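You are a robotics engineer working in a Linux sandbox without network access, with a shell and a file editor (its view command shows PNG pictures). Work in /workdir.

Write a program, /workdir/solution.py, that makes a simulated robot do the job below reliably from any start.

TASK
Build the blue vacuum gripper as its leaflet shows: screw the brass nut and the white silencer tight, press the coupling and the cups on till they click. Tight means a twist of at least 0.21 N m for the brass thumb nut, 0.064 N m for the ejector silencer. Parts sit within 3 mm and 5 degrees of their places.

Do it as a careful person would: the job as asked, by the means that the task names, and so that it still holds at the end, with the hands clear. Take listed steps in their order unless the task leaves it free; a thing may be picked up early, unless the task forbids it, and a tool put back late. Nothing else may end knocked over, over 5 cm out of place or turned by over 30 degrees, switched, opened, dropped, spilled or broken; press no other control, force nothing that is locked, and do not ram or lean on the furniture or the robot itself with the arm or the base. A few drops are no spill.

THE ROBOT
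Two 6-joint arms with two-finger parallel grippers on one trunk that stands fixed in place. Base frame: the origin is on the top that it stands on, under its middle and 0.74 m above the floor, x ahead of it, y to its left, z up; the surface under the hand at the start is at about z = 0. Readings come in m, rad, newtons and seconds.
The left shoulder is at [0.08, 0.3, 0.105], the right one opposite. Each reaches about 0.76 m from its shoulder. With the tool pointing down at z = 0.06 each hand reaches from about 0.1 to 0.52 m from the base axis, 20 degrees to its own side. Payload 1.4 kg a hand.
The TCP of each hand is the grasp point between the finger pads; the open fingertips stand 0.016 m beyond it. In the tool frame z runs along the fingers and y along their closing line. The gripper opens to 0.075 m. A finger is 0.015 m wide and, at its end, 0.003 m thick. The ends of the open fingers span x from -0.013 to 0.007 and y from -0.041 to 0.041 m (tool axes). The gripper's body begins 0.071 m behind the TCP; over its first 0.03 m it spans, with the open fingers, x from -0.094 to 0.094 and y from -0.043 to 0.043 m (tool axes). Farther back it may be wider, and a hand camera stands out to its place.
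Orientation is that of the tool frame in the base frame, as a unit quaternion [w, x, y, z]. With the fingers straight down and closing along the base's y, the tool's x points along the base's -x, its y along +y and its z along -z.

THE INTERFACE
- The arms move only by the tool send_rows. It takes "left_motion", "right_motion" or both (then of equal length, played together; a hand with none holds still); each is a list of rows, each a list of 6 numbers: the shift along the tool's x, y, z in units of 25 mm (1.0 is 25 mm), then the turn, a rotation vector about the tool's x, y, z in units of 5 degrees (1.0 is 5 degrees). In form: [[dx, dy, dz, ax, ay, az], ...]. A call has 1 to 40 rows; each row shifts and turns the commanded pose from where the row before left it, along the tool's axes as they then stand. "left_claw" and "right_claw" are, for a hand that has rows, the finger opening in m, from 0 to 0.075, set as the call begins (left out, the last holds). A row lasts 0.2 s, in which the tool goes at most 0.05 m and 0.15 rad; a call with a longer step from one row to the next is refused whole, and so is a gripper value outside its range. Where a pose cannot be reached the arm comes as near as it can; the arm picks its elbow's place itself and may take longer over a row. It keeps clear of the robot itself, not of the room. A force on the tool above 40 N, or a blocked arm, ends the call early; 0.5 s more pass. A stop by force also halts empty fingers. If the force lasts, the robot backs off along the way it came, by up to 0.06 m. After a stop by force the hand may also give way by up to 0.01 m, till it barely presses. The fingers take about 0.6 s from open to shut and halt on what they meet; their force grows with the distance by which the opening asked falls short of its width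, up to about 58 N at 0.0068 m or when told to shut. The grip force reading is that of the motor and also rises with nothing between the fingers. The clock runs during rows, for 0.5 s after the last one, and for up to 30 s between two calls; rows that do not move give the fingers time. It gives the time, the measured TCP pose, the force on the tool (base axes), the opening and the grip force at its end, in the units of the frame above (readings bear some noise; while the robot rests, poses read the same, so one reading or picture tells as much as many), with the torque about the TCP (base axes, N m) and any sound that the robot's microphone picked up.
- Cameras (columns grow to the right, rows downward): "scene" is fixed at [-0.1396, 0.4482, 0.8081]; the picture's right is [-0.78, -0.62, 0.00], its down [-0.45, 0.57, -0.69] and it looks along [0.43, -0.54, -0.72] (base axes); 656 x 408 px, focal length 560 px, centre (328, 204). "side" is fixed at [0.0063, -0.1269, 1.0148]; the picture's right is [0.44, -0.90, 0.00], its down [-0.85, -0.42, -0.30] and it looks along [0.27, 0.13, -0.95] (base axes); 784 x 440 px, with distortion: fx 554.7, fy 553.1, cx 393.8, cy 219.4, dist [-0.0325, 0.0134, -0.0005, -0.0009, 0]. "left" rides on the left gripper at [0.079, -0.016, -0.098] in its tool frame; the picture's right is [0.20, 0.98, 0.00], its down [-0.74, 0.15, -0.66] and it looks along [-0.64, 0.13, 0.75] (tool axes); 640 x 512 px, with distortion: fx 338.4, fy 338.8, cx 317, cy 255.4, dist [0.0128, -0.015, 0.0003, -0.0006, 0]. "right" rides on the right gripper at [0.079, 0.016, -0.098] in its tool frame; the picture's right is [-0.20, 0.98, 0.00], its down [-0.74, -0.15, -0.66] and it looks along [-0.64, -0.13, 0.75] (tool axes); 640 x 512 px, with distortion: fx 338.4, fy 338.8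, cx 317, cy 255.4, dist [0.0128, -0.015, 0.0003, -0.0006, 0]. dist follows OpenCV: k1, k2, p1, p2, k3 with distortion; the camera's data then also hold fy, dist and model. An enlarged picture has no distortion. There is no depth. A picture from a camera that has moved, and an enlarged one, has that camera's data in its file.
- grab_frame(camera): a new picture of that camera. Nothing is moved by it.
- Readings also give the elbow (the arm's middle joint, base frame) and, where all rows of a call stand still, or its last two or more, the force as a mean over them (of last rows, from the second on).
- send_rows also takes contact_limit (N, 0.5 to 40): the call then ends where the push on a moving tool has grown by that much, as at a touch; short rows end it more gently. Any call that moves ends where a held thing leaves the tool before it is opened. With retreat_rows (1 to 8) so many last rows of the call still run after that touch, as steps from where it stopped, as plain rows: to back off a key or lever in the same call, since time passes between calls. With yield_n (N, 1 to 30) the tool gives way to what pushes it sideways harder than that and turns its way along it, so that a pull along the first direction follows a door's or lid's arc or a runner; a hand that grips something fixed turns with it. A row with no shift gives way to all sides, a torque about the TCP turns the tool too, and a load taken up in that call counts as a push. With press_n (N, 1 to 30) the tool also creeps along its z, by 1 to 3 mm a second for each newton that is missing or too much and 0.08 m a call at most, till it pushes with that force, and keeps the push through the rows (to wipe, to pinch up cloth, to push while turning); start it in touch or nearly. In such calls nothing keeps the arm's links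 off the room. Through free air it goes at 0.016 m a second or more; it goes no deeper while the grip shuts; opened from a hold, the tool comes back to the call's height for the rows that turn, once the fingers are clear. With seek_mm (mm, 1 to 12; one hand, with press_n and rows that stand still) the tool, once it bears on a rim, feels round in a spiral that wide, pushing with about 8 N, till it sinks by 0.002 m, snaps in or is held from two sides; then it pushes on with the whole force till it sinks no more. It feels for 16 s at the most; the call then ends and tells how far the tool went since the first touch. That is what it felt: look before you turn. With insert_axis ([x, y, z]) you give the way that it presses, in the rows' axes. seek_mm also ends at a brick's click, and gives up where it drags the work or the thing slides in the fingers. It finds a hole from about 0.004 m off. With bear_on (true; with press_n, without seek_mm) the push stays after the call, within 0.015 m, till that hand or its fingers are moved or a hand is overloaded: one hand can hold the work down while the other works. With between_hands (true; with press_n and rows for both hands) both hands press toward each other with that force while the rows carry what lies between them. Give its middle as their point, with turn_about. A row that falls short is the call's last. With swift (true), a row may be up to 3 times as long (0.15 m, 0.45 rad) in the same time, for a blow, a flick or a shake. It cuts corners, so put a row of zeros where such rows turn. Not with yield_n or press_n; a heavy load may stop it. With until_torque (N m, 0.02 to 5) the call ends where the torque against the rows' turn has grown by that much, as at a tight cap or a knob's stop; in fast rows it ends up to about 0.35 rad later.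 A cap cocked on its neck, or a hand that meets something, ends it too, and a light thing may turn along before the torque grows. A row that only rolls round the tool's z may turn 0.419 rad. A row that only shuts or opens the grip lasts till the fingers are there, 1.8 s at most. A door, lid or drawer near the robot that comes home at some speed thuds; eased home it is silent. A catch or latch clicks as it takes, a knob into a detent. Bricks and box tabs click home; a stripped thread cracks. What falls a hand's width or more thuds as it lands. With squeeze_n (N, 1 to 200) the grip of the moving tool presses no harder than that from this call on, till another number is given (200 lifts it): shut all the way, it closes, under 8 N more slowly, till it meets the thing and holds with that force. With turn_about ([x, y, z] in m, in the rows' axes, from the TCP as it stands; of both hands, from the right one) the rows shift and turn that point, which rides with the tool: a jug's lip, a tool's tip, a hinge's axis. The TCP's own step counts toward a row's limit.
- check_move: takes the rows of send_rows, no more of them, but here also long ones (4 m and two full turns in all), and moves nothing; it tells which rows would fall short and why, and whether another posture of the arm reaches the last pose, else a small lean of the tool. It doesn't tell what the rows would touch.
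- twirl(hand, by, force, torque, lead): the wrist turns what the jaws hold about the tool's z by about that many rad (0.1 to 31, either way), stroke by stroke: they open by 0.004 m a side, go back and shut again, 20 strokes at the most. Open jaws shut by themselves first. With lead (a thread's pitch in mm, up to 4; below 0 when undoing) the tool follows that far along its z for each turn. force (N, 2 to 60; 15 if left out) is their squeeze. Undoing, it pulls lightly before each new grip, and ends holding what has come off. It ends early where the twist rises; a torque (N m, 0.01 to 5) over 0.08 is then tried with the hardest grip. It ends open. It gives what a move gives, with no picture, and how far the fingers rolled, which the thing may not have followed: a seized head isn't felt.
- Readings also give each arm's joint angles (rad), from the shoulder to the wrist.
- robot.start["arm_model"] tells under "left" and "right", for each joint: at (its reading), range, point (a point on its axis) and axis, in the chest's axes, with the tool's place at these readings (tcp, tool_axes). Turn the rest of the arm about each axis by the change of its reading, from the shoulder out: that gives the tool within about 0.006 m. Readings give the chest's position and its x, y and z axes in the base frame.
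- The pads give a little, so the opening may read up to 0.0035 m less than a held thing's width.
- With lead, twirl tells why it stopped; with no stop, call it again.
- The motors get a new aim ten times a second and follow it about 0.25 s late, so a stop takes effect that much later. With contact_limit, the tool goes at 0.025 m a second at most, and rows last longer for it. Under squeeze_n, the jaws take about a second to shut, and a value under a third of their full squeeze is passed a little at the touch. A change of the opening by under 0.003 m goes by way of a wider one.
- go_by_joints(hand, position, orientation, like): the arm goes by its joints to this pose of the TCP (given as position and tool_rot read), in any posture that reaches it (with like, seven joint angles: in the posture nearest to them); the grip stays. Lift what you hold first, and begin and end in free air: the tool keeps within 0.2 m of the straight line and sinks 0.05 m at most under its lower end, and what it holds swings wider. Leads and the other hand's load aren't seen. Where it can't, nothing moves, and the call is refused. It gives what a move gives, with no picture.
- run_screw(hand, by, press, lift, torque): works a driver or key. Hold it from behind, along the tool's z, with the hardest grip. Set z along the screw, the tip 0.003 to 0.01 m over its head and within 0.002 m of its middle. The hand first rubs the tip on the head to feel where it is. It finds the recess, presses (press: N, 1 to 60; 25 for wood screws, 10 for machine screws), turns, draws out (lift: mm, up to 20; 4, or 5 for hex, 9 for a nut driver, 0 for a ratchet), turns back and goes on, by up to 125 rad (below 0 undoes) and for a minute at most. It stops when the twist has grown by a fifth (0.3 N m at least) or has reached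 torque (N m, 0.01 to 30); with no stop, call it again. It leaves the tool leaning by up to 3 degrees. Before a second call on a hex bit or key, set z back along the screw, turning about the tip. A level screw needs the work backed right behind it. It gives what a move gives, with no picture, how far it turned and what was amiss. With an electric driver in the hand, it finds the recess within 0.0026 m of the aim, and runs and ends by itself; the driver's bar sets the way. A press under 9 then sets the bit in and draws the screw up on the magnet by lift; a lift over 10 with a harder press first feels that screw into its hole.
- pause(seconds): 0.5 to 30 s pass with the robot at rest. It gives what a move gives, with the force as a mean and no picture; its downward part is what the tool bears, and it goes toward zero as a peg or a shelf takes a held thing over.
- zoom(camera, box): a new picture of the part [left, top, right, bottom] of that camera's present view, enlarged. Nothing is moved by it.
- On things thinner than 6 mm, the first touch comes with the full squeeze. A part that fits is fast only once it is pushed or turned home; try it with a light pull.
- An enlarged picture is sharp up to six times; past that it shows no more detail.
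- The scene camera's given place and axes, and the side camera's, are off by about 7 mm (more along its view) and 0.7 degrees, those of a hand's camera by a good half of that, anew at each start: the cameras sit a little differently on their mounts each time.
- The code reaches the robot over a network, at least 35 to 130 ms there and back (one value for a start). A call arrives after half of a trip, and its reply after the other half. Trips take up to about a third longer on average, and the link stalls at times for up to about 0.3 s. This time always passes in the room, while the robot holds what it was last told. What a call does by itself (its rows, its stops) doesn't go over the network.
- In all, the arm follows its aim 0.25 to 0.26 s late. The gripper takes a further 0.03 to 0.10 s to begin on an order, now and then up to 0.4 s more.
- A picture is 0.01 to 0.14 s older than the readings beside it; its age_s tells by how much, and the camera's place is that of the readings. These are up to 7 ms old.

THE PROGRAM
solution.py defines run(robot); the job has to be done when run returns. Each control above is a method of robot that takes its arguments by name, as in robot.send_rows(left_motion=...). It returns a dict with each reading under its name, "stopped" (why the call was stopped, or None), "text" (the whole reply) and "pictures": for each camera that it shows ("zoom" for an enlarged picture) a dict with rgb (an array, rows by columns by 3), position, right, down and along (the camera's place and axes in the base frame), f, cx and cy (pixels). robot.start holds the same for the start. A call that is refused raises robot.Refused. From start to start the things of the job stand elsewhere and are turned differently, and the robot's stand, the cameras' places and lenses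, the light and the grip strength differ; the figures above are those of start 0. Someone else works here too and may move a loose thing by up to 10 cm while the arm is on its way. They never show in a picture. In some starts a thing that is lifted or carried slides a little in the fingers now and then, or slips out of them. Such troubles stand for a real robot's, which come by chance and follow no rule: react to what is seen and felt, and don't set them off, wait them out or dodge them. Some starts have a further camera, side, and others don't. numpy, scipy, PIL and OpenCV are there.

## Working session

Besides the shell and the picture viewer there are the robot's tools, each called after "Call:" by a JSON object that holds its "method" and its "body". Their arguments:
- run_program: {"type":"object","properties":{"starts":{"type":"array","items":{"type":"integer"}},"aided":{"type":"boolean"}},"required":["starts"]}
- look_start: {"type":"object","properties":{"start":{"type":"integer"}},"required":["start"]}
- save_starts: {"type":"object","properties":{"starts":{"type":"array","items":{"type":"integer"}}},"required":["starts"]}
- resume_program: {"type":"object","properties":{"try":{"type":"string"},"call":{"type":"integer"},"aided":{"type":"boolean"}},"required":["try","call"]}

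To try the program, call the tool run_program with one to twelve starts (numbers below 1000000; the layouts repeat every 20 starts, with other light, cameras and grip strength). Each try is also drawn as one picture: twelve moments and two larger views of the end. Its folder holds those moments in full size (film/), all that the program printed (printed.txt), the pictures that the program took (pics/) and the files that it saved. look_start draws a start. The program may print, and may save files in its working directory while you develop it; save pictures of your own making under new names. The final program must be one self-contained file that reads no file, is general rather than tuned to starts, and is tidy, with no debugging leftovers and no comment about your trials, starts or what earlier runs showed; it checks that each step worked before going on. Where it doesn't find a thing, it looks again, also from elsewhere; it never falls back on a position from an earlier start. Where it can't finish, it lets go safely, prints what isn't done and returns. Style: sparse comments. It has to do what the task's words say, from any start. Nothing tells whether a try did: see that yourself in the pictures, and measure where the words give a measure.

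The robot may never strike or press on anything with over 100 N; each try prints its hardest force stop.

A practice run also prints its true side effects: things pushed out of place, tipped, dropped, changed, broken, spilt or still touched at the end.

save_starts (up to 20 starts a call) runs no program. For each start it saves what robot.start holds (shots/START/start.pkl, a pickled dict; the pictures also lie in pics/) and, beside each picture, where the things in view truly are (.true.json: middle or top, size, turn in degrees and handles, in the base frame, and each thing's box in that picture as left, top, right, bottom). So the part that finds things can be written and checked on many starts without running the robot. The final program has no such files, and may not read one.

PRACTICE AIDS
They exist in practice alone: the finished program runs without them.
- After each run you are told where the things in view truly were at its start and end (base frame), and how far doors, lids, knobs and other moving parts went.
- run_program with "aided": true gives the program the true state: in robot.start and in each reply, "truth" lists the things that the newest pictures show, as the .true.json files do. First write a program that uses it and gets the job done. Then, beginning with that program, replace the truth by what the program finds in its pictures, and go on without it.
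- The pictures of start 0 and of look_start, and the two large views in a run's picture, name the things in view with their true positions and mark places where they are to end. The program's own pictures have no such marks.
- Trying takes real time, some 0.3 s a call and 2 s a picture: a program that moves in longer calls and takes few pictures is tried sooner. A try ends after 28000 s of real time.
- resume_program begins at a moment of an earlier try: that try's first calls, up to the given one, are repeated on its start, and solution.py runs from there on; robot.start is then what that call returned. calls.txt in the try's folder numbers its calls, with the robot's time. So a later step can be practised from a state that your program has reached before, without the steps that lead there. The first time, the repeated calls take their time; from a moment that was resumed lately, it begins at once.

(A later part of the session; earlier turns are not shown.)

```bash
cd /workdir; cat dev/p2_vision.py
```

```text
# ---------------------------------------------------------------- seeing

class View:
    """A picture with the pose of its camera."""

    def __init__(self, picture, pose=None):
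        axes = [picture['right'], picture['down'], picture['along']]
        self.pose = frame(picture['position'], squared(axes)) if pose is None else pose
        self.focal = np.array([picture['f'], picture.get('fy', picture['f'])])
        self.centre = np.array([picture['cx'], picture['cy']])
        self.dist = np.array(picture.get('dist', np.zeros(5)))
        self.size = np.array(picture['rgb'].shape[1::-1])
        smooth = cv2.GaussianBlur(picture['rgb'].astype(np.float32), (0, 0), 0.7)
        red, green, blue = np.moveaxis(np.log(smooth + 8), -1, 0)
        self.tones = np.dstack([(red + green + blue) / 3, red - green, blue - green])
        self.signal = np.sqrt(smooth + 8)

    @property
    def eye(self):
        return self.pose[:3, 3]

    def bend(self, n):
        k1, k2, p1, p2, k3 = self.dist
        x, y = n[..., 0], n[..., 1]
        r = np.minimum(x * x + y * y, 2.0)
        gain = 1 + r * (k1 + r * (k2 + r * k3))
        return np.stack([x * gain + 2 * p1 * x * y + p2 * (r + 2 * x * x),
                         y * gain + 2 * p2 * x * y + p1 * (r + 2 * y * y)], -1)

    def depth(self, points):
        return (points - self.eye) @ self.pose[:3, 2]

    def pixel(self, points):
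        local = (points - self.eye) @ self.pose[:3, :3]
        return self.bend(np.clip(local[..., :2] / np.maximum(local[..., 2:], 5 * MM), -9, 9)) * self.focal + self.centre

    def ray(self, pixels):
        target = (np.asarray(pixels, float) - self.centre) / self.focal
        n = target
        for _ in range(4):
            n = n + target - self.bend(n)
        return np.concatenate([n, np.ones_like(n[..., :1])], -1) @ self.pose[:3, :3].T

    def on_level(self, pixels, height):
        ray = self.ray(pixels)
        return self.eye + ray * (height - self.eye[2]) / np.minimum(ray[..., 2:], -1e-3)

    def shows(self, pixels, border=3):
        return ((pixels > border) & (pixels < self.size - 1 - border)).all(-1)

    def lookup(self, mask, points, border=3):
        """Which of the points fall on the mask."""
        pixels = self.pixel(points)
        u, v = np.moveaxis(np.clip(pixels, 0, self.size - 1).astype(int), -1, 0)
        return self.shows(pixels, border) & (self.depth(points) > 0.05) & mask[v, u]

    def scale(self, point):
        """Pixels to the metre at that point."""
        return self.focal[0] / max(self.depth(point), 0.02)

    def colours(self):
        light, red, blue = np.moveaxis(cv2.GaussianBlur(self.tones, (0, 0), 0.6), -1, 0)
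        mat = (red < -0.22) & (red > -0.65) & (blue < 0.05) & (blue > -0.35)
        level = 4.6
        if (mat & (light > 4)).mean() > 0.05:
            level, mat_red, mat_blue = np.median(self.tones[mat & (light > 4)], axis=0)
            red, blue = red - mat_red - 0.38, blue - mat_blue - 0.13
        warm = red + 0.5 * blue
        dark = light < level - 0.8
        return {'brass': (blue < -0.42) & (warm < 0),
                'orange': (red > 0.3) & (warm >= 0),
                'blue': (blue > 0.17) & (red < -0.4),
                'pale': (np.abs(red + 0.03) < 0.17) & (np.abs(blue) < 0.2) & (light > level - 0.6),
                'dark': dark,
                'mat': (np.abs(red + 0.38) < 0.15) & (np.abs(blue + 0.13) < 0.17) & ~dark}

    def draw(self, canvas, points, value=1, corner=(0, 0)):
        if len(points):
            hull = cv2.convexHull(((self.pixel(points) - corner) * 8).round().astype(np.int32))
            cv2.fillConvexPoly(canvas, hull, value, shift=3)

    def cover(self, things, margin=0):
        canvas = np.zeros(self.size[::-1], np.uint8)
        for thing in things:
            for points, _ in thing.shape.pieces:
                self.draw(canvas, in_front(self, apply(thing.pose, points)))
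        return cv2.dilate(canvas, np.ones((2 * margin + 1,) * 2, np.uint8)) > 0


def in_front(view, points, near=0.02):
    """The corners of a convex solid, cut off where it reaches behind the camera."""
    depth = view.depth(points) - near
    front, back = points[depth > 0], points[depth <= 0]
    share = (depth[depth > 0][:, None] / (depth[depth > 0][:, None] - depth[depth <= 0]))[..., None]
    return np.r_[front, (front[:, None] + share * (back - front[:, None])).reshape(-1, 3)]


def sample(image, pixels):
    pixels = pixels.astype(np.float32)
    return cv2.remap(image, pixels[..., 0], pixels[..., 1], cv2.INTER_LINEAR, borderMode=cv2.BORDER_REPLICATE)


def hidden(points, eye, things, margin=0.0):
    """Which points lie behind one of the things, seen from the eye."""
    covered = np.zeros(len(points), bool)
    way = unit(eye - points)
    for thing in things:
        along = ((thing.middle - points) * way).sum(1)
        miss = norm(points + along[:, None] * way - thing.middle)
        reach = thing.shape.reach + margin
        near = np.flatnonzero(~covered & (miss < reach) & (along > -reach))
        if len(near):
            first = np.maximum(along[near] - reach, 0.4 * MM + 2 * margin)
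            last = np.minimum(along[near] + reach, norm(eye - points[near]))
            steps = first[:, None] + (last - first)[:, None] * np.linspace(0, 1, 60)
            local = apply(inverse(thing.pose), points[near, None] + steps[..., None] * way[near, None])
            inside = thing.shape.gap(local) < margin if margin else thing.shape.contains(local)
            covered[near] = inside.any(1)
    return covered


def outline(view, things, others):
    """The visible edges of the things: points, their pixels and the normals in the picture."""
    points, ahead = [], []
    for thing in things:
        edges = thing.shape.edges(apply(inverse(thing.pose), view.eye))
        points.append(apply(thing.pose, edges[:, :3]))
        ahead.append(apply(thing.pose, edges[:, :3] + 0.1 * MM * edges[:, 3:]))
    points, ahead = np.vstack(points), np.vstack(ahead)
    pixels = view.pixel(points)
    keep = view.shows(pixels) & (view.depth(points) > 0.03)
    keep[keep] = ~hidden(points[keep], view.eye, things)
    keep[keep] = ~hidden(points[keep], view.eye, others, 0.8 * MM)
    tangents = unit(view.pixel(ahead[keep]) - pixels[keep])
    return points[keep], pixels[keep], tangents[:, ::-1] * [-1, 1]


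def best_shift(view, pixels, normals, reach):
    """The shift in the picture, up to reach pixels, that lays an outline on the most edges, and its worth."""
    step = max(1.0, reach / 14)
    signal = cv2.GaussianBlur(view.signal, (0, 0), 0.6 * step)
    grid = np.arange(-reach, reach + 0.1, step)
    shifts = np.stack(np.meshgrid(grid, grid), -1).reshape(-1, 2)
    spots = pixels + shifts[:, None]
    change = norm(sample(signal, spots + normals * step) - sample(signal, spots - normals * step))
    score = (change / (change + 1.0)).mean(1) * (1 - 0.1 * (shifts ** 2).sum(1) / reach ** 2)
    return shifts[np.argmax(score)], score.max()


def find_edges(view, pixels, normals, reach):
    """For each point, the offset along its normal of the likeliest edge, and that edge's strength."""
    offsets = np.arange(-int(reach) - 2, int(reach) + 2.1, 0.5)
    spots = pixels[:, None] + normals[:, None] * offsets[:, None]
    side = normals[:, None, ::-1] * [-1, 1]
    profile = sum(sample(view.signal, spots + k * side) for k in (-1.5, 0, 1.5)) / 3
    change = norm(profile[:, 4:] - profile[:, :-4])
    left, mid, right = change[:, :-2], change[:, 1:-1], change[:, 2:]
    offsets = offsets[3:-3]
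    worth = np.sqrt(mid) * ((mid >= left) & (mid > right)) * np.exp(-0.7 * (offsets / reach) ** 2)
    k = np.argmax(worth, axis=1)
    a, b, c = (values[np.arange(len(k)), k] for values in (left, mid, right))
    between = np.clip(0.25 * (a - c) / np.minimum(a - 2 * b + c, -1e-6), -0.25, 0.25)
    return offsets[k] + between, b * (worth.max(1) > 0)


@dataclass
class Fit:
    pose: np.ndarray
    support: float
    count: int
    information: np.ndarray


def fit_pose(views, things, others=(), search=4 * MM, spread=(4 * MM, 4 * DEG), first=1.5 * MM):
    """Lays the edges of rigidly joined things on the pictures and gives the pose of the first."""
    start = pose = things[0].pose
    origin = inverse(start)
    prior = np.diag(1 / np.repeat(spread, 3) ** 2) if len(spread) == 2 else np.diag(1 / np.square(spread))

    def outlines():
        return [(view, *outline(view, placed(things, pose @ origin), others)) for view in views]

    view, points, pixels, normals = outlines()[0]
    if search and len(points) > 8:
        middle = points.mean(0)
        shift = best_shift(view, pixels, normals, search * view.scale(middle))[0] / view.scale(middle)
        start = pose = shifted(pose, view.pose[:3, :2] @ shift)
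    support, count, information = 0.0, 0, np.zeros((6, 6))
    for reach in first * np.array([1, 0.6, 0.35, 0.2, 0.2]):
        matches = []
        for view, points, pixels, normals in outlines():
            if len(points):
                span = max(reach * view.scale(points.mean(0)), 1.5)
                offsets, strength = find_edges(view, pixels, normals, span)
                matches.append((view, apply(inverse(pose), points), pixels + normals * offsets[:, None], normals,
                                np.clip(strength / 0.4 - 0.4, 0, 1), np.full(len(points), max(span / 3, 0.5))))
        if sum(len(match[1]) for match in matches) < 12:
            return Fit(pose, 0.0, 0, information)
        trust, width = (np.concatenate([match[k] for match in matches]) for k in (4, 5))

        def errors(at):
            return np.concatenate([((v.pixel(apply(at, local)) - seen) * n).sum(1) for v, local, seen, n, *_ in matches])

        slope = (np.array([errors(at) for at in nudged(pose, np.eye(6) * 1e-6)]) - errors(pose)).T / 1e-6
        for _ in range(4):
            error = errors(pose)
            weight = trust / (1 + (error / width) ** 2) ** 2 / (3 * width) ** 2
            information = slope.T @ (weight[:, None] * slope)
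            pull = slope.T @ (weight * error) + prior @ difference(pose, start)
            pose = nudged(pose, -np.linalg.solve(information + prior, pull))
        good = (trust > 0.3) & (np.abs(errors(pose)) < 1.5 * width)
        support, count = good.mean(), int(good.sum())
    return Fit(pose, support, count, information)


def search_pose(view, things, others):
    """As fit_pose, from a guess that may be centimetres and some degrees off."""
    start = things[0].pose
    points, _, normals = outline(view, things, others)
    if len(points) < 30:
        return Fit(start, 0.0, 0, np.zeros((6, 6)))
    scale, guesses = view.scale(points.mean(0)), []
    for yaw, nearer in zip(*grid(np.arange(-9, 10, 3) * DEG, [-14 * MM, 0, 14 * MM])):
        pose = nudged(start, np.r_[unit(view.eye - points.mean(0)) * nearer, UP * yaw])
        shift, worth = best_shift(view, view.pixel(apply(pose @ inverse(start), points[::2])), normals[::2], 28 * MM * scale)
        guesses.append((worth, shifted(pose, view.pose[:3, :2] @ shift / scale)))
    fits = []
    for _, pose in sorted(guesses, key=lambda guess: -guess[0])[:8]:
        for first in (7 * MM, 3 * MM):
            fit = fit_pose([view], placed(things, pose @ inverse(start)), others, 0, (10 * MM, 4 * DEG), first)
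            pose = fit.pose
        fits.append(fit)
        if fit.support > 0.7:
            break
    return max(fits, key=lambda fit: fit.support)


def edge_worth(view, signal, thing, others, step):
    """How strongly a blurred picture changes across the thing's outline."""
    _, pixels, normals = outline(view, [thing], others)
    if len(pixels) < 12:
        return 0.0
    change = norm(np.subtract(*sample(signal, np.array([pixels + normals * step, pixels - normals * step]))))
    return (change / (change + 1.0)).mean()


def placed(things, pose):
    return [thing.at(pose @ thing.pose) for thing in things]


def silhouette(view, thing, corner, size):
    """For each of the thing's colours, where it shows in a window of the picture."""
    canvas = np.zeros(size[::-1], np.uint8)
    pieces = [(apply(thing.pose, points), colour) for points, colour in thing.shape.pieces]
    names = sorted({colour for _, colour in pieces})
    for points, colour in sorted(pieces, key=lambda piece: -norm(piece[0].mean(0) - view.eye)):
        view.draw(canvas, points, names.index(colour) + 1, corner)
    return {name: canvas == k + 1 for k, name in enumerate(names)}


def match(view, colours, free, thing, middle, extent):
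    """Slides a resting part over a blob of colour; gives how well it explains it, and where."""
    level = thing.middle[2]
    thing = thing.at(shifted(thing.pose, view.on_level(middle, level) - thing.middle))
    pixels = view.pixel(apply(thing.pose, thing.shape.corners))
    corner, size = np.floor(pixels.min(0)).astype(int) - 1, np.ceil(np.ptp(pixels, axis=0)).astype(int) + 3
    if size.max() > 500:
        return -np.inf, thing
    slide = np.maximum(np.abs(extent - size) // 2, size // 4) + 3
    window = np.stack(np.meshgrid(*[np.arange(c - s, c + n + s) for c, n, s in zip(corner, size, slide)]), -1)
    inside = view.shows(window, 0)
    x, y = np.moveaxis(np.clip(window, 0, view.size - 1), -1, 0)
    gain = 0
    for colour, mask in silhouette(view, thing, corner, size).items():
        worth = np.where(colours[colour][y, x], 1, np.where(colours['mat'][y, x], -1, -0.2)) * (inside & free[y, x])
        gain = gain + cv2.matchTemplate(worth.astype(np.float32), mask.astype(np.float32), cv2.TM_CCORR)
    _, best, _, at = cv2.minMaxLoc(gain)
    thing.pose = shifted(thing.pose, view.on_level(view.pixel(thing.middle) + at - slide, level) - thing.middle)
    return best * (1.12 if lean(thing.pose) < 0.1 else 1), thing


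KINDS = {'pale': ('plate', 'rack', 'silencer'), 'orange': ('cup',), 'brass': ('stem', 'nut'),
         'blue': ('coupling',), 'dark': ('coupling',)}


def spot(view, colours, free, ground):
    """The parts that stand out from the ground, as far as the free pixels of a picture show them."""
    found, free = [], free.copy()
    for colour, names in KINDS.items():
        left = (cv2.morphologyEx(colours[colour].astype(np.uint8), cv2.MORPH_OPEN, np.ones((3, 3))) > 0) & ground
        for _ in range(12):
            count, labels, stats, centres = cv2.connectedComponentsWithStats((left & free).astype(np.uint8))
            areas = [stats[k, 4] / view.scale(view.on_level(centres[k], 0.015)) ** 2 * (stats[k, 4] > 20)
                     for k in range(1, count)]
            if max(areas, default=0) < (8 * MM) ** 2:
                break
            blob = labels == np.argmax(areas) + 1
            pixels = np.argwhere(blob)[:, ::-1]
            extent, usable = np.ptp(pixels, axis=0), free & ground if colour == 'pale' else free
            tries = [match(view, colours, usable, Thing(name, SHAPES[name], rest), pixels.mean(0), extent)
                     for name in names for rest in RESTS[name]]
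            tries = [match(view, colours, usable, thing, view.pixel(thing.middle), extent)
                     for _, thing in sorted(tries, key=lambda result: -result[0])[:8]]
            thing = max(tries, key=lambda result: result[0])[1]
            shown = silhouette(view, thing, (0, 0), view.size)
            whole = np.any(list(shown.values()), axis=0)
            grown = cv2.dilate(whole.astype(np.uint8), np.ones((7, 7))) > 0
            right, area = np.array([((mask & usable & colours[name]).sum(), (mask & usable).sum())
                                    for name, mask in shown.items()]).T
            visible = (whole & usable).sum() / max(whole.sum(), 1)
            in_frame = view.shows(view.pixel(apply(thing.pose, thing.shape.corners)), 0).mean()
            fill = right.sum() / max(area.sum(), 1) * (right >= 0.25 * area).all()
            spill = (colours[colour] & ground & grown & ~whole).sum() / max((grown & ~whole).sum(), 1)
            note('blob', colour, thing.name, round(lean(thing.pose) / DEG), thing.middle, np.array([fill, spill, visible, in_frame]), level=2)  #D
            if fill > 0.55 and spill < 0.45 and visible * in_frame > 0.6:
                thing.score = fill * (visible * in_frame) ** 2 * view.scale(thing.middle) * MM
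                found.append(thing)
                free &= ~grown
            if thing not in found or not (blob & whole).any():
                left &= ~blob
    return found
```

```bash
cd /workdir; cat dev/p1_geom.py; cat dev/x4.py
```

```text
"""Builds the four-cup vacuum gripper: stems, clamp plate, nut, silencer, coupling, cups."""
from dataclasses import dataclass, replace
from functools import partial
from itertools import product

import cv2
import numpy as np
from scipy.spatial import ConvexHull
from scipy.spatial.transform import Rotation

MM = 1e-3
DEG = np.pi / 180
AHEAD, SIDEWAYS, UP = np.eye(3)


class Trouble(Exception):
    """A step did not work and may be tried again."""


# ---------------------------------------------------------------- frames (most take stacks too)

SKEW = np.cross(np.eye(3), np.eye(3)[:, None]).reshape(3, 9)


def norm(vector):
    return np.sqrt(np.square(vector).sum(-1))


def unit(vector):
    return vector / np.maximum(norm(vector), 1e-12)[..., None]


def skew(vector):
    return (vector @ SKEW).reshape(np.shape(vector)[:-1] + (3, 3))


def cross(a, b):
    return (skew(a) @ np.asarray(b)[..., None])[..., 0]


def rot(vector):
    angle = np.maximum(norm(vector), 1e-9)[..., None, None]
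    k = skew(vector) / angle
    return np.eye(3) + np.sin(angle) * k + (1 - np.cos(angle)) * k @ k


def rotvec(turn):
    sine = turn.reshape(turn.shape[:-2] + (9,)) @ SKEW.T / 2
    size = np.maximum(norm(sine), 1e-12)
    return sine * (np.arctan2(size, (np.trace(turn, axis1=-2, axis2=-1) - 1) / 2) / size)[..., None]


def squared(axes):
    """The turn nearest to three rounded axes."""
    u, _, v = np.linalg.svd(np.array(axes).T)
    return u @ v


def swing(a, b):
    """The shortest turn that takes direction a to direction b."""
    axis = cross(a, b)
    return rot(unit(axis) * np.arctan2(norm(axis), np.dot(a, b)))


def frame(position=(0, 0, 0), turn=np.eye(3)):
    pose = np.zeros(np.broadcast_shapes(np.shape(position)[:-1], turn.shape[:-2]) + (4, 4))
    pose[..., :3, :3], pose[..., :3, 3], pose[..., 3, 3] = turn, position, 1
    return pose


def spun(angle, axis=UP):
    return frame(turn=rot(np.multiply.outer(angle, axis)))


def inverse(pose):
    turn = pose[..., :3, :3].swapaxes(-1, -2)
    return frame(-(turn @ pose[..., :3, 3:])[..., 0], turn)


def apply(pose, points):
    points = np.asarray(points, float)
    origin = pose[..., None, :3, 3] if pose.ndim > 2 and points.ndim > 1 else pose[..., :3, 3]
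    return points @ pose[..., :3, :3].swapaxes(-1, -2) + origin


def nudged(pose, step):
    """The pose shifted by step[:3] and turned about its origin by step[3:], in base axes."""
    return frame(pose[..., :3, 3] + step[..., :3], rot(step[..., 3:]) @ pose[..., :3, :3])


def shifted(pose, shift):
    return frame(pose[..., :3, 3] + shift, pose[..., :3, :3])


def difference(pose, origin):
    turn = pose[..., :3, :3] @ origin[..., :3, :3].swapaxes(-1, -2)
    return np.concatenate([pose[..., :3, 3] - origin[..., :3, 3], rotvec(turn)], -1)


def steps(start, goal, count):
    way = difference(goal, start)
    return list(nudged(start, np.linspace(way / count, way, count)))


def lean(pose):
    return np.arccos(np.clip(pose[..., 2, 2], -1, 1))


def attitude(pose):
    """0 for upright, 1 for lying, 2 for upside down."""
    return np.digitize(lean(pose), [40 * DEG, 140 * DEG])


def heading(pose):
    return np.arctan2(pose[..., 1, 0], pose[..., 0, 0])


def flat_distance(a, b):
    return norm(a[..., :2, 3] - b[..., :2, 3])


def hand_pose(position, yaw, tilt=0.0):
    """Fingers down, the camera looking along yaw; a positive tilt points the fingers that way too."""
    return frame(position) @ spun(yaw) @ spun(np.pi - tilt, SIDEWAYS)


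def grid(*ranges):
    return [values.ravel() for values in np.meshgrid(*ranges, indexing='ij')]


# ---------------------------------------------------------------- shapes

def line_edge(a, b, spacing=3 * MM):
    """An edge is rows of point and tangent."""
    count = max(2, int(norm(b - a) / spacing))
    share = (np.arange(count)[:, None] + 0.5) / count
    return np.c_[a + share * (b - a), np.tile(unit(b - a), (count, 1))]


def circle_edge(centre, radius, count=0):
    count = count or int(np.clip(radius / MM * 4, 12, 48))
    a = np.arange(count) * 2 * np.pi / count
    return np.c_[centre + radius * np.c_[np.cos(a), np.sin(a), 0 * a], -np.sin(a), np.cos(a), 0 * a]


class Block:
    """A convex solid."""

    def __init__(self, corners, edges=None, colour=None):
        self.corners = np.array(corners, float)
        self.planes = np.unique(ConvexHull(self.corners).equations.round(9), axis=0)
        self.centre = self.corners.mean(0)
        self.reach = norm(self.corners - self.centre).max()
        self.height = self.corners[:, 2].max()
        self.lines = edges
        self.pieces = [(self.corners, colour)]

    def gap(self, points):
        return (points @ self.planes[:, :3].T + self.planes[:, 3]).max(-1)

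    def contains(self, points):
        return self.gap(points) < -0.2 * MM

    def edges(self, eye):
        return self.lines

    def rests(self):
        return spun(np.arange(0, 180, 10) * DEG)


def box(x, y, z, holes=(), colour=None):
    """A box from ranges in mm, with the outline of its top and of the holes (x, y, radius) in it."""
    ring = np.array([(x[0], y[0], z[1]), (x[1], y[0], z[1]), (x[1], y[1], z[1]), (x[0], y[1], z[1])]) * MM
    edges = [line_edge(ring[i - 1], ring[i]) for i in range(4)]
    edges += [circle_edge(np.array([a, b, z[1]]) * MM, r * MM) for a, b, r in holes]
    return Block(np.r_[ring, ring - UP * (z[1] - z[0]) * MM], np.vstack(edges), colour)


class Lathe:
    """A solid of revolution: its profile is (radius, height) in mm, from the foot up."""

    def __init__(self, profile, rims=(), marks=(), colours=((np.inf, None),)):
        self.radii, self.heights = np.array(profile, float).T * MM
        self.radius, self.height = self.radii.max(), self.heights[-1]
        self.centre = UP * self.height / 2
        self.reach = np.hypot(self.radius, self.height / 2)
        rings = [(self.radii[i], self.heights[i]) for i in rims] + [(r * MM, z * MM) for r, z in marks]
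        self.rings = [circle_edge(UP * z, r) for r, z in rings]
        self.steps = np.flatnonzero(np.diff(self.heights) > 0)
        self.pieces = []
        for i in self.steps:
            ends = [circle_edge(UP * self.heights[k], self.radii[k], 20)[:, :3] for k in (i, i + 1)]
            colour = next(name for top, name in colours if self.heights[i] < top * MM - 1e-6)
            self.pieces.append((np.vstack(ends), colour))
        self.corners = np.vstack([points for points, _ in self.pieces])

    def gap(self, points):
        i, z = self.steps, points[..., 2:]
        out = norm(points[..., :2])[..., None] - np.maximum(self.radii[i], self.radii[i + 1])
        over = np.maximum(self.heights[i] - z, z - self.heights[i + 1])
        return (np.hypot(np.maximum(out, 0), np.maximum(over, 0)) + np.minimum(np.maximum(out, over), 0)).min(-1)

    def contains(self, points):
        z = points[..., 2]
        inside = norm(points[..., :2]) < np.interp(z, self.heights, self.radii) - 0.1 * MM
        return inside & (z > self.heights[0] + 0.1 * MM) & (z < self.height - 0.1 * MM)

    def edges(self, eye):
        found = list(self.rings)
        for i in np.flatnonzero(np.diff(self.heights) > 1.9 * MM):
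            (r0, r1), (z0, z1) = self.radii[i:i + 2], self.heights[i:i + 2]
            cosine = (r0 + (r1 - r0) / (z1 - z0) * (eye[2] - z0)) / max(np.hypot(*eye[:2]), 1e-6)
            if abs(cosine) < 0.95:
                for angle in np.arctan2(eye[1], eye[0]) + np.arccos(cosine) * np.array([1, -1]):
                    out = np.array([np.cos(angle), np.sin(angle), 0])
                    found.append(line_edge(out * r0 + UP * z0, out * r1 + UP * z1, MM))
        return np.vstack(found)

    def rests(self):
        """The poses in which it can lie with its middle over the origin, the upright one first."""
        section = np.r_[np.c_[self.radii, self.heights], np.c_[-self.radii, self.heights]] - self.centre[1:]
        hull, poses = ConvexHull(section), []
        for ends, (out, along, offset) in sorted(zip(hull.simplices, hull.equations), key=lambda side: side[1][1]):
            span = section[ends] @ [-along, out]
            if out > -1e-6 and span.min() < 0 < span.max() and np.ptp(span) > 7 * MM:
                pose = frame(-offset * UP) @ spun(np.arctan2(out, -along), SIDEWAYS) @ frame(-self.centre)
                poses += list(spun(np.arange(0, 360, 15 if out > 0.1 else 360) * DEG) @ pose)
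        return np.array(poses)


class Balls:
    def __init__(self, centres, radii):
        self.centres, self.radii = centres, radii
        self.centre = centres.mean(0)
        self.reach = (norm(centres - self.centre) + radii).max()
        shell = unit(np.array(grid(*[(-1, 0, 1)] * 3)).T)
        self.pieces = [(centre + 1.05 * radius * shell, None) for centre, radius in zip(centres, radii)]

    def gap(self, points):
        return (norm(points[..., None, :] - self.centres) - self.radii).min(-1)


@dataclass(eq=False)
class Thing:
    name: str
    shape: object
    pose: np.ndarray
    score: float = 0.0

    @property
    def middle(self):
        return apply(self.pose, self.shape.centre)

    @property
    def top(self):
        return apply(self.pose, self.shape.corners)[:, 2].max()

    def at(self, pose):
        return Thing(self.name, self.shape, pose, self.score)


def clearance(points, radii, things, floor=0.0, most=30 * MM):
    """For each set of balls, the least gap to the things or to a floor."""
    gaps = np.minimum(points[..., 2] - radii - floor, most)
    for thing in things:
        near = norm(points - thing.middle) < thing.shape.reach + radii + most
        if near.any():
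            gap = thing.shape.gap(apply(inverse(thing.pose), points[near])) - np.broadcast_to(radii, near.shape)[near]
            gaps[near] = np.minimum(gaps[near], gap)
    return gaps.min(-1)


def leaflet(foot, right, left):
    """A card that leans back from its foot, with its prop."""
    corners = [(foot + x, y, z) for y in (right, left) for x, z in ((0, -44), (130, 225), (205, -44))]
    return Thing('leaflet', Block(np.array(corners) * MM), frame())


SOCKETS = [(x, y) for x in (17, -17) for y in (45, -45)]
PORT_Y = 86
BODY_TOP = 44 * MM

SHAPES = {
    'stem': Lathe([(4, 0), (5, 1), (5, 12), (9, 12), (9, 17), (6, 17), (6, 35.5), (4.8, 39), (3.5, 39), (3.5, 46),
                   (2.5, 47)], rims=(1, 3, 4, 7), marks=[(1.5, 47)], colours=[(99, 'brass')]),
    'plate': box((-28, 28), (-58, 58), (0, 9), [(x, y, 6.5) for x, y in SOCKETS] + [(0, 0, 4.5)], 'pale'),
    'nut': Lathe([(8, 0), (8, 4.5), (14.4, 4.5), (14.4, 15)], rims=(0, 2, 3), marks=[(4.5, 15), (4.5, 0)],
                 colours=[(99, 'brass')]),
    'coupling': Lathe([(8.1, 0), (8.45, 0.4), (8.45, 19.3), (6, 19.3), (6, 20.3), (7.5, 20.3), (7.5, 23.3), (7, 23.9)],
                      rims=(1, 2, 5, 6), marks=[(2.95, 23.9), (4.25, 0)], colours=[(20, 'dark'), (99, 'blue')]),
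    'silencer': Lathe([(9, 0), (9, 9.5), (8.6, 9.5), (8.6, 27), (7.1, 29)], rims=(0, 2, 3, 4),
                      colours=[(9.5, 'dark'), (99, 'pale')]),
    'cup': Lathe([(9, 0), (9, 10), (12.5, 14), (12.5, 15), (9, 19), (13, 23), (13, 24)], rims=(0, 2, 5, 6),
                 colours=[(99, 'orange')]),
    'rack': box((-40, 40), (-40, 40), (0, 18), colour='pale'),
}
FLAT = ('plate', 'rack')
RESTS = {name: shape.rests() for name, shape in SHAPES.items()}

# The body and what stands around it, in the frame of the middle of the body's top.
BODY = [
    Thing('body', box((-33, 33), (-100, 100), (-18, 0), [(x, y, 5.4) for x, y in SOCKETS]), frame()),
    Thing('stud', Lathe([(3.9, 0), (3.9, 23.5), (3, 25)], rims=(2,)), frame()),
    Thing('nipple', Lathe([(9, 0), (9, 1.5), (8, 3), (4, 3), (4, 11.5), (2.7, 13)], marks=[(1.9, 13)]),
          frame([0, PORT_Y * MM, 0])),
    Thing('port', Lathe([(9, 0), (9, 1.5), (8, 3), (3.9, 3), (3.9, 9), (3, 11)], rims=(5,)),
          frame([0, -PORT_Y * MM, 0])),
]
STAND = [Thing('stand', box(*ranges), frame())
         for ranges in (((-51, 51), (-70, 70), (-44, -33)), ((-28, 28), (-28, 28), (-33, -18)))]
NEIGHBOURS = [Thing('neighbour', box(*ranges), frame())
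              for ranges in (((-250, 190), (345, 900), (-44, 10)), ((-500, -30), (-900, -372), (-44, 35)))]
NEIGHBOURS += [leaflet(-46, -885, -413), leaflet(170, 408, 875)]
TAPES = np.array([-323, 311]) * MM
POLE = Thing('pole', Lathe([(50, 0), (50, 40), (42, 40), (42, 85), (24, 85), (24, 900)]), frame())
BACK = Thing('back', box((-400, -35), (-130, 130), (0, 600)), frame())  # no arm reaches round the pole


_go = Bench.go
_drop = dict(rng=None, done=set())
def go(self, arm, goal, opening=None):
    if _drop['rng'] is None: _drop['rng'] = np.random.default_rng(int(abs(arm.robot.start['right_position'][0]) * 1e5 + abs(arm.robot.start['left_position'][1]) * 1e7))
    rng = _drop['rng']
    if arm.held is None or arm.held.name in _drop['done'] or not reachable(goal):
        return _go(self, arm, goal, opening)
    _drop['done'].add(arm.held.name)
    way = self.route(arm, goal, arm.width)
    path = np.concatenate([arm.sweep(a, b, 0.02) for a, b in zip([arm.q] + way, way)])
    path = path[:1 + int(rng.uniform(0, 0.85) * len(path))]
    arm.follow(path)
    note('DROP', arm.held.name, apply(arm.tool(), arm.held.middle), 'body', self.body[:3, 3])
    arm.robot.send_rows(**{arm.side + '_motion': [STILL] * 3, arm.side + '_claw': min(arm.width + 0.005, 0.075)})
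    arm.shut(28)
    raise Trouble('the held thing left the tool')
Bench.go = go
_complete = Job.complete
def complete(self, name):
    try: _complete(self, name)
    except Trouble as t:
        note('GAVE UP', name, t); self.started, self.setbacks = None, 0
        self.fitted += [Thing(name, SHAPES[name], s) for s in self.free_seats(name)]
Job.complete = complete
_finish = Job.finish
def finish(self, arm):
    if not PART[self.started.name].twist: return _finish(self, arm)
    self.turn(arm, arm.held.pose, -np.arange(15) * 8 * DEG, LEAD, push=2.0, touching=True)
    self.release(arm); self.fitted.append(self.started); self.started, self.setbacks, self.barred = None, 0, []
Job.finish = finish
```

```bash
cd /workdir; cat dev/p3_arm.py; cat dev/debug.py
```

```text
# ---------------------------------------------------------------- arms

JOINTS = [0, 1, 3, 4, 5, 6]
FRICTION = np.array([4, 10, 8, 7, 7, 6]) * 1e-3  # how far each motor trails its aim, rad
STIFFNESS = np.array([80, 80, 80, 10, 10, 10.0])  # N m for each rad that a motor is off its aim
PLAY = np.array([1.7, 0.7, 0.3, 0.6, 1.2, 0.5]) * 1e-3  # how far each link trails its motor, rad
SAG = np.array([0, 13.3, -8.1, 103, 90, 0]) * 1e-3  # rad for each kg m that a joint bears
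MASSES = np.triu(np.tile([1.0, 0.6, 0.4, 0.9], (6, 1)), -1)
# What is unknown at each start: joint offsets, the arm's footing, the camera's seat.
SPREAD = np.r_[0.012, 0.015, 0.015, 0.05, 0.03, 0.06, [1.5 * MM] * 3, 6e-3, 6e-3, 3e-3, [4 * MM] * 3, [5e-3] * 3]
STILL = [0.0] * 6
WIDEST = 0.075
PAD = np.array([0.7, 0, 9]) * MM  # the middle of the pads' ends, in the tool frame


def finger_section(h):
    """The corners (x, y from the pad, z) of a finger at h mm from its tip."""
    thick = np.interp(h, [0, 28, 51, 87], [2.8, 7.7, 17.4, 28])
    return np.array([(x, y, 16.4 - h) for x in (7, -5.6 - 0.86 * h) for y in (0, thick)]) * MM


FINGER = [Block(np.r_[finger_section(a), finger_section(b)]) for a, b in ((0, 28), (28, 87))]
FINGER_OUTLINE = np.array([(7.0, 17.4, -35), (6.8, 7.7, -11.5), (6.6, 2.8, 16.6), (6.2, 0, 15.6), (-5.4, 0, 15.4),
                           (-28.7, 0.56, -12)]) * MM
FINGER_POINTS = np.vstack([np.linspace(section[k], section[k + 2], 3 + h // 9) for k in (0, 1)
                           for h in (0, 4, 8, 13, 18, 24, 30, 37, 45, 54, 64, 75, 87) for section in [finger_section(h)]])
PALM = box((-92, 10), (-47, 47), (-101, -70))
FOOT = Lathe([(42, 0), (42, 60), (58, 60), (58, 150)])
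FOOT_PLATE = box((-38, 38), (-104, 104), (0, 3))
# The robot keeps its hands, as it reads them, out of these.
FOOT_GUARD = Balls(np.r_[np.linspace((0, -67, 44.5), (0, 67, 44.5), 11), [(0, 0, 95), (0, 0, 113)]] * MM,
                   np.r_[[44.5] * 11, 65, 65] * MM)
POLE_GUARD = Thing('guard', Balls(np.array([45 * UP]) * MM, np.array([60]) * MM), frame())


def read_pose(reply, side):
    w, x, y, z = reply[side + '_tool_rot']
    return frame(reply[side + '_position'], Rotation.from_quat([x, y, z, w]).as_matrix())


def both_fingers(points, opening):
    return [(points + SIDEWAYS * opening / 2) * [1, side, 1] for side in (1, -1)]


def reachable(q):
    return np.isfinite(q).all(-1)


class Arm:
    """One arm. Joint angles are as read; poses are true ones, by way of the calibration."""

    def __init__(self, robot, side):
        self.robot, self.side = robot, side
        self.inward = 1 if side == 'right' else -1
        model, chest = robot.start['arm_model'][side], np.array(robot.start['chest position'])
        self.rest, self.limits = np.array(model['at'])[JOINTS], np.array(model['range'])[JOINTS]
        self.points, self.axes = np.array(model['point'])[JOINTS] + chest, unit(np.array(model['axis'])[JOINTS])
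        self.rest_tool = frame(model['tcp'] + chest, squared(model['tool_axes']))
        self.spans = np.diff(np.r_[self.points, [self.rest_tool[:3, 3]]], axis=0)[..., None]
        self.lens = View(robot.start['pictures'][side])
        self.given_mount = inverse(read_pose(robot.start, side)) @ self.lens.pose
        self.camera_middle = np.array([86, 16 * self.inward, -106]) * MM
        self.errors, self.seat, self.seat_weight = np.zeros(18), np.zeros(6), np.zeros((6, 6))
        self.seated, self.sightings = False, []
        self.drag = np.zeros(6)  # which way friction holds each joint back, -1 to 1
        self.heard = ''
        self.read(robot.start)
        self.aim = self.motor
        self.held = None  # a Thing, in the tool frame

    # -- geometry

    def chain(self, q):
        """The tool's pose, and each joint's point and axis."""
        turns = rot(self.axes * (q - self.rest)[..., None])
        for k in range(1, 6):
            turns[..., k, :, :] = turns[..., k - 1, :, :] @ turns[..., k, :, :]
        spans = (turns @ self.spans)[..., 0]
        ends = self.points[0] + np.cumsum(spans, -2)
        tool = frame(ends[..., 5, :], turns[..., 5, :, :] @ self.rest_tool[:3, :3])
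        return tool, ends - spans, (turns @ self.axes[..., None])[..., 0]

    def invert(self, pose, q=None):
        """The angles for a pose; NaN where there are none."""
        if q is None:
            wrist = apply(pose, [-0.044, 0, -0.17]) - self.points[0]
            bearing = np.arctan2(wrist[..., 1], wrist[..., 0])
            roll = (bearing - np.arctan2(pose[..., 1, 1], pose[..., 0, 1]) + 1.5 * np.pi) % (2 * np.pi) - np.pi
            q = np.stack(np.broadcast_arrays(bearing * self.inward, 0.2, 1.6, 1.2, np.pi / 2, roll * self.inward), -1)
        for _ in range(16):
            tool, points, axes = self.chain(q)
            miss = difference(pose, tool)
            found = np.abs(miss).max(-1) < 2e-5
            if found.all():
                break
            slope = np.concatenate([cross(axes, tool[..., None, :3, 3] - points), axes], -1)
            step = np.linalg.solve(slope @ slope.swapaxes(-1, -2) + 1e-7 * np.eye(6), slope @ miss[..., None])[..., 0]
            q = q + step / np.maximum(1, 2 * np.abs(step).max(-1, keepdims=True))
        return np.where(found[..., None], q, np.nan)

    def bend(self, q, errors):
        tool, points, axes = self.chain(q)
        weights = np.concatenate([points[..., 2:5, :], apply(tool, [0, 0, -0.11])[..., None, :]], -2)
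        levers = ((weights[..., None, :, :] - points[..., None, :]) * cross(axes, UP)[..., None, :]).sum(-1)
        return errors[..., :6] + SAG * (levers * MASSES).sum(-1)

    def footing(self, errors):
        """Where the arm stands, given that its tool starts about where it is read."""
        bent = self.chain(self.rest + self.bend(self.rest, errors))[0]
        return nudged(frame(self.rest_tool[:3, 3] + 1.8 * MM * UP), errors[..., 6:12]) @ frame(-bent[..., :3, 3])

    def tool(self, q=None, errors=None):
        q, errors = self.q if q is None else q, self.errors if errors is None else errors
        return self.footing(errors) @ self.chain(q + self.bend(q, errors))[0]

    def camera(self, q=None, errors=None):
        return self.tool(q, errors) @ nudged(self.given_mount, (self.errors if errors is None else errors)[..., 12:])

    def joints_for(self, pose, seed=None, margin=0.03):
        """The angles that put the tool there; NaN where it is out of reach."""
        true = self.invert(inverse(self.footing(self.errors)) @ pose, seed)
        q = true - self.bend(true - self.bend(true, self.errors), self.errors)
        within = (q > self.limits[:, 0] + margin) & (q < self.limits[:, 1] - margin)
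        return np.where(within.all(-1, keepdims=True), q, np.nan)

    def limbs(self, q):
        """Balls that cover the camera, the wrist, the forearm and the upper arm."""
        footing = self.footing(self.errors)
        tool, points, axes = self.chain(q + self.bend(q, self.errors))
        near = np.array([(60, 10 * self.inward, -105), (30, 0, -105), (-44, 0, -110), (-44, 0, -150)]) * MM
        near = np.r_[[self.camera_middle], near]
        motor = points[..., 4:5, :] - axes[..., 4:5, :] * self.inward * np.array([[-0.04], [0.01], [0.048]])
        share = np.linspace(0, 1, 6)[:, None]
        rods = [points[..., k:k + 1, :] * (1 - share) + points[..., k - 1:k, :] * share for k in (3, 2)]
        radii = np.r_[20, 13, 15, 40, 36, 40, 42, 40, 45, [38] * 4, 55, 55, [42] * 4, 48] * MM
        return apply(footing, np.concatenate([apply(tool, near), motor, *rods], -2)), radii

    def gaps(self, q, things, opening, load=None):
        """The least gap between the arm, with its load, and the things or the robot's feet."""
        points = np.vstack([PALM.corners] + both_fingers(FINGER_POINTS, opening))
        guards = [POLE_GUARD] + [Thing('guard', FOOT_GUARD, frame(self.points[0] * [1, side, 0])) for side in (1, -1)]
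        margins = np.r_[19, [-2] * 8, [2.5] * (len(points) - 8)] * MM
        guarded = clearance(apply(self.chain(q)[0], np.r_[[self.camera_middle], points]), margins, guards, -1)
        if load is not None:
            points = np.r_[points, apply(load.pose, load.shape.corners[::1 + len(load.shape.corners) // 60])]
            points = np.r_[points, apply(load.pose, load.shape.edges(UP)[::3, :3])]
        hand, (limbs, radii) = apply(self.tool(q), points), self.limbs(q)
        floor = np.r_[np.zeros(16), np.full(len(points) - 8, -4 * MM)]  # fingers and load may skim the mat
        own = clearance(np.concatenate([limbs[..., :8, :], hand], -2), np.r_[radii[:8], np.zeros(len(points))],
                        things + self.foot(), floor)
        return np.min([own, guarded, clearance(limbs[..., 8:-2, :], radii[8:-2], things)], axis=0)

    def foot(self):
        return [Thing('arm', shape, frame(self.points[0] * [1, 1, 0])) for shape in (FOOT, FOOT_PLATE)]

    def fingers(self, tool=None):
        return [Thing('finger', Block(points), self.tool() if tool is None else tool) for block in FINGER
                for points in both_fingers(block.corners, self.width)]

    def bulk(self, q=None):
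        """The whole arm, as things that are in the way or in the picture; the camera comes last."""
        q = self.q if q is None else q
        tool, (limbs, radii) = self.tool(q), self.limbs(q)
        balls = [Thing('arm', Balls(limbs[some], radii[some]), frame()) for some in (slice(3, None), slice(3))]
        return self.fingers(tool) + [Thing('arm', PALM, tool)] + self.foot() + balls

    # -- calibration

    def calibrate(self, body, free=False):
        """Finds the errors that best explain the sightings of the body; with free, the body's pose too."""
        q, seen, weights = (np.array(column) for column in zip(*self.sightings))
        spread = np.r_[SPREAD, np.array([0.05, 0.05, 1 * MM, 0.01, 0.01, 0.1]) if free else np.full(6, 1e-6)]
        x = np.r_[self.errors, np.zeros(6)]
        for _ in range(4):
            tries = x + np.r_[[np.zeros(24)], np.eye(24) * 1e-6][:, None]
            miss = difference(self.camera(q, tries[..., :18]) @ seen, nudged(body, tries[..., 18:]))
            miss = (weights @ miss[..., None])[..., 0]
            miss = (miss / np.sqrt(1 + (miss[0] ** 2).sum(-1, keepdims=True) / 20)).reshape(25, -1)
            slope = (miss[1:] - miss[0]) / 1e-6
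            curve, pull = slope @ slope.T + np.diag(1 / spread ** 2), slope @ miss[0] + x / spread ** 2
            curve[12:18, 12:18] += self.seat_weight
            pull[12:18] += self.seat_weight @ (x[12:18] - self.seat)
            x = x - np.linalg.solve(curve, pull)
        self.errors = x[:18]
        return nudged(body, x[18:])

    def find_seat(self):
        """Finds how the camera sits on the hand, from the outline of the open fingers."""
        view = self.look(apply(self.tool(), [0, 0, -0.005]), 0.1)
        view.pose = self.given_mount
        edges = [line_edge(a, b, 1.2 * MM)[1:-1] if norm(a - b) > 4 * MM else line_edge(a, b, 0.4 * MM)[1:-1]
                 for corners in both_fingers(FINGER_OUTLINE, self.width) for a, b in zip(corners, corners[1:])]
        jaws = Block(np.eye(4)[:, :3] * MM + 0.2 * UP, np.vstack(edges))
        pivot = frame(self.given_mount[:3, 3])
        jaws.lines[:, :3] -= pivot[:3, 3]
        fit = fit_pose([view], [Thing('fingers', jaws, pivot)], (), 11 * MM, (5 * MM, 5e-3), 4 * MM)
        fit = fit_pose([view], [Thing('fingers', jaws, fit.pose)], (), 0, (5 * MM, 5e-3), 0.8 * MM)
        show(view, 'seat', [Thing('fingers', jaws, fit.pose)], text=f'{fit.support:.2f}')  #D
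        if fit.support < 0.6:
            return False
        self.seat = difference(pivot @ inverse(fit.pose) @ self.given_mount, self.given_mount)
        self.seat_weight = np.linalg.inv(np.linalg.inv(fit.information + np.diag(1 / SPREAD[12:] ** 2))
                                         + np.diag([0.15 * MM] * 3 + [1e-4] * 3) ** 2)
        self.errors[12:] = self.seat
        note('seat', self.side, self.seat * 1e3, fit.support)  #D
        return True

    # -- moving

    def read(self, reply):
        self.reply = reply
        angles = np.array(reply[self.side + '_joint angles'])[JOINTS]
        refined = self.invert(read_pose(reply, self.side), angles)
        self.motor = refined if reachable(refined) else angles
        self.width = reply[self.side + '_grip_width']
        self.force = np.array(reply.get(self.side + '_mean force', reply[self.side + '_contact_force']))
        self.moment = np.array(reply[self.side + '_moment'])
        self.heard += str(reply.get('heard', ''))

    @property
    def q(self):
        return self.motor - self.drag * PLAY

    def rows(self, aims, swift):
        rows, last = [], self.chain(self.aim)[0]
        for goal in self.chain(np.array(aims))[0]:
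            step = difference(goal, last)
            count = int(1 + max(norm(step[:3]) / 0.045, norm(step[3:]) / (0.4 if swift else 0.145)))
            for _ in range(count):
                rows.append(np.r_[step[:3] @ last[:3, :3] / 0.025, step[3:] @ last[:3, :3] / (5 * DEG)] / count)
                last = nudged(last, step / count)
        return [row.tolist() for row in rows]

    def send(self, rows, opening=None, **options):
        if opening is not None:
            options[self.side + '_claw'] = float(np.clip(opening, 0, WIDEST))
        for k in range(0, len(rows), 40):
            try:
                self.read(self.robot.send_rows(**{self.side + '_motion': rows[k:k + 40]}, **options))
            except self.robot.Refused as refusal:
                self.lost_aim()
                raise Trouble(f'a move was refused: {refusal}')
            if self.reply['stopped']:
                self.lost_aim()
                raise Trouble(f'the {self.side} arm was stopped: {self.reply["stopped"]}')

    def lost_aim(self):
        self.aim, self.drag = self.motor, np.zeros(6)

    def drive(self, aims, drag, opening=None, wait=0, touching=False, **options):
        """Sends the motors through these aims. In free air, where they come to rest tells where the command is."""
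        self.send(self.rows(aims, options.get('swift')) + [STILL] * wait, opening, **options)
        self.aim, self.drag = aims[-1], drag
        if 'out of reach' in self.reply['text'] and norm((self.tool(self.aim) - self.tool())[:3, 3]) > 12 * MM:
            self.lost_aim()
            raise Trouble(f'the {self.side} arm fell short of its aim')
        if not touching:
            likely = self.motor + drag * FRICTION
            self.aim = likely + np.clip(0.4 * (self.aim - likely), -3e-3, 3e-3)

    def correct(self, shift):
        """Takes note that the command lies that far from where it was thought to be."""
        aim = self.invert(shifted(self.chain(self.aim)[0], shift), self.aim)
        if reachable(aim):
            self.aim = aim

    def bearing(self, q):
        """How far each motor must be led to push down with one newton on what the fingers hold."""
        tool, points, axes = self.chain(q + self.bend(q, self.errors))
        point = apply(tool, PAD if self.held is None else self.held.middle)
        return -cross(axes, point[..., None, :] - points)[..., 2] / STIFFNESS

    def twist(self):
        """The twist against a clockwise turn, beyond friction: by the moment read, and by how far the wrist lags."""
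        lag = self.drag[5] * (self.aim - self.motor)[5] - 1.7 * FRICTION[5]
        return (self.moment[2] - 0.03 + 0.9 * STIFFNESS[5] * lag) / 2

    def follow(self, path, opening=None, wait=0, push=0.0, **options):
        """Runs through joint angles, leading each joint by as much as its friction holds it back."""
        last, drag, aims = self.q, self.drag, []
        for q in path:
            drag = drag + (np.sign(q - last) - drag) * np.clip(np.abs(q - last) / 1.5e-3 - 0.3, 0, 1)
            aims.append(q + drag * (FRICTION + PLAY))
            last = q
        self.drive(aims + push * self.bearing(path), drag, opening, wait, **options)
        note('  moved', len(path), difference(self.tool(), self.tool(last)) * 1e3, 'F', self.force, 'M', self.moment, 'w', self.width * 1e3, self.reply['stopped'], level=1)  #D

    def path(self, poses, near=True):
        q = self.joints_for(np.array(poses), self.q if near else None, margin=0.003)
        if not reachable(q).all():
            raise Trouble(f'the {self.side} arm cannot reach the place')
        return q

    def sweep(self, start, goal, step=0.036):
        """Joint angles evenly spaced from start to goal."""
        tools = self.chain(np.linspace(start, goal, 5))[0]
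        ways = difference(tools[1:], tools[:-1])
        count = int(1 + 4 * max(norm(ways[:, :3]).max(), norm(ways[:, 3:]).max() * 0.277) / step)
        return np.linspace(start, goal, count + 1)[1:]

    def move(self, *corners, step=0.012, **options):
        """Goes straight from corner to corner."""
        poses = [self.tool()]
        for corner in corners:
            way = difference(corner, poses[-1])
            poses += steps(poses[-1], corner, int(1 + max(norm(way[:3]) / step, norm(way[3:]) / 0.13)))
        self.follow(self.path(poses[1:]), **options)

    def lift(self, rise, way=UP, **options):
        """Goes up in a straight line, or as far of the way as the arm reaches."""
        q = self.joints_for(shifted(self.tool(), np.outer([1, 2, 3], way) * rise / 3), self.q, margin=0.003)
        if reachable(q[0]):
            self.follow(q[reachable(q)], **options)

    def ease(self, goals, tremor=(2.1, 0.5), push=0.0, touching=False):
        """Goes through poses near by, a row for each, with a fading tremor that keeps the joints from sticking.

        With push (N, for each row) it also bears straight down on what it holds."""
        aims = self.path(goals) + np.multiply.outer(push, self.bearing(self.q))
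        swings = np.linspace(*tremor, len(aims) - 1) * (-1) ** np.arange(len(aims) - 1)
        aims[:-1] += np.outer(swings, FRICTION * [1, 1, -1, 1, 1, 1])
        self.drive(aims, np.zeros(6), touching=touching)
        note('  eased', difference(self.tool(), goals[-1]) * 1e3, 'F', self.force * 1.0, 'e', (aims[-1] - self.motor) * 1e3, self.reply['stopped'], level=1)  #D

    def settle(self, goal, within, tries=2):
        for _ in range(tries):
            miss = difference(self.tool(), goal)
            if norm(miss[:3] * [1, 1, 0.6]) > within or norm(miss[3:]) > 0.4 * DEG + 8 * within:
                self.ease(steps(self.tool(), goal, 3) + [goal] * 6)

    def open(self, opening):
        self.held = None
        self.send([STILL] * 2, opening, squeeze_n=200)
        note('  open', opening, 'w', self.width * 1e3, 'F', self.force, level=1)  #D

    def shut(self, force):
        for _ in range(3):
            self.send([STILL] * 3, 0, squeeze_n=force)
            note('  shut', force, 'w', self.width * 1e3, self.reply[self.side + '_finger_force'], 'F', self.force, level=1)  #D
            if self.reply[self.side + '_finger_force'] > 0.7 * min(force, 40):
                break

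    def look(self, around=None, size=0.0):
        """The hand camera's whole picture, or the part of it that spans that size around a point."""
        if around is None:
            picture = self.robot.grab_frame(camera=self.side)['pictures'][self.side]
        else:
            self.lens.pose = self.camera()
            half = np.clip(size * self.lens.scale(around) / 2, 43, 250) * np.array([1.25, 1])
            middle = np.clip(self.lens.pixel(around), half, self.lens.size - half)
            window = np.r_[middle - half, middle + half].tolist()
            picture = self.robot.zoom(camera=self.side, box=window)['pictures']['zoom']
        view = View(picture)
        motor = self.invert(view.pose @ inverse(self.given_mount), self.motor)
        if reachable(motor):
            self.motor = motor
        view.pose, view.q = self.camera(), self.q
        return view


# ---- debugging
import time as _time, pickle as _pickle, os as _os
np.set_printoptions(precision=1, suppress=True, linewidth=250)
_state = dict(n=0, t=0.0, calls=0, truth=None)
def note(*a, level=0):
    with open('log.txt', 'a') as f:
        f.write(f"{'  ' * level}[{_state['t']:.0f} #{_state['calls']}] " + ' '.join(
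            (np.array2string(x * 1e3) + 'mm' if x.shape == (3,) and np.abs(x).max() < 0.8 and a[0] != '  moved' and a[0] != '  eased' and a[0] != 'F' and a[0] != '  grip' else np.array2string(x, precision=2 if np.abs(x).max() < 1.5 else 1)) if isinstance(x, np.ndarray) else f'{x:.3g}' if isinstance(x, float) else str(x) for x in a) + '\n')
_View = View.__init__
def _init(s, picture, pose=None):
    _View(s, picture, pose); s.pic = picture
View.__init__ = _init
def show(view, tag, things=(), others=(), text='', free=None, joined=False):
    im = (255 * (view.pic['rgb'][:, :, ::-1] / 255.) ** .7).astype(np.uint8).copy()
    if free is not None: im[~free] = im[~free] * 0.6 + np.array([40, 0, 40])
    for group in ([list(things)] if tag in ('body',) else [[t] for t in things]):
        if group:
            for p in outline(view, group, others)[1]: cv2.circle(im, tuple((p * 8).round().astype(int).tolist()), 6, (0, 0, 255), -1, 16, 3)
    _state['n'] += 1
    cv2.putText(im, f"{_state['n']} #{_state['calls']} {tag} {text}", (4, 24), 0, .8, (255, 0, 255), 2)
    cv2.imwrite(f"v{_state['n']:03d}_{tag}.jpg", im, [1, 88])
    if KEEP:
        d = {k: v for k, v in view.pic.items() if k != 'rgb'}; d['png'] = cv2.imencode('.webp', view.pic['rgb'], [64, 97])[1]
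        _pickle.dump((d, view.pose, [(t.name, t.pose) for t in things], [(t.name, t.pose, t.shape.corners if t.name == 'finger' else None) for t in others]), open(f"v{_state['n']:03d}_{tag}.pkl", 'wb'))
KEEP = True
class Spy:
    def __init__(s, robot): s._r = robot; s.start = robot.start; s.Refused = robot.Refused
    def __getattr__(s, name):
        def call(**k):
            r = getattr(s._r, name)(**k); _state['calls'] += 1; _state['t'] = r.get('t', _state['t'])
            if 'truth' in r: _state['truth'] = r['truth']
            with open('texts.txt', 'a') as f: f.write(f"#{_state['calls']} {name} { {a: (len(b) if a.endswith('motion') else b) for a, b in k.items()} } " + ' | '.join(l for l in r.get('text', '').split('\n') if not l.startswith(('left_', 'right_', 'chest', 't:'))) [:700] + '\n')
            return r
        return call
class _P(_pickle.Pickler):
    def persistent_id(s, o):
        if isinstance(o, Spy): return ('robot',)
        if isinstance(o, type) and globals().get(o.__name__) is o and o.__module__ == Job.__module__: return ('class', o.__name__)
        for k, v in SHAPES.items():
            if o is v: return ('shape', k)
        if isinstance(o, np.ndarray) and o.size > 400000: return ('none',)
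def mark(job, tag):
    with open(f"ck_{_state['calls']}_{tag}.pkl", 'wb') as f: _P(f).dump(job)
    note('MARK', tag)
def _load(data, robot):
    import io
    class U(_pickle.Unpickler):
        def persistent_load(s, p):
            return robot if p[0] == 'robot' else globals()[p[1]] if p[0] == 'class' else SHAPES[p[1]] if p[0] == 'shape' else None
    return U(io.BytesIO(data)).load()
Arm.__hash__ = lambda s: id(s) >> 4
_run = run
_RESUME = None
def run(robot):
    t = _time.process_time()
    try:
        if _RESUME:
            import base64, zlib
            _state['calls'] = _RESUME[0]
            resumed(_load(zlib.decompress(base64.b85decode(_RESUME[1])), Spy(robot)))
        else: _run(Spy(robot))
    except Exception:
        import traceback; note(traceback.format_exc()); print(traceback.format_exc()[-500:])
    note('cpu', _time.process_time() - t)
```

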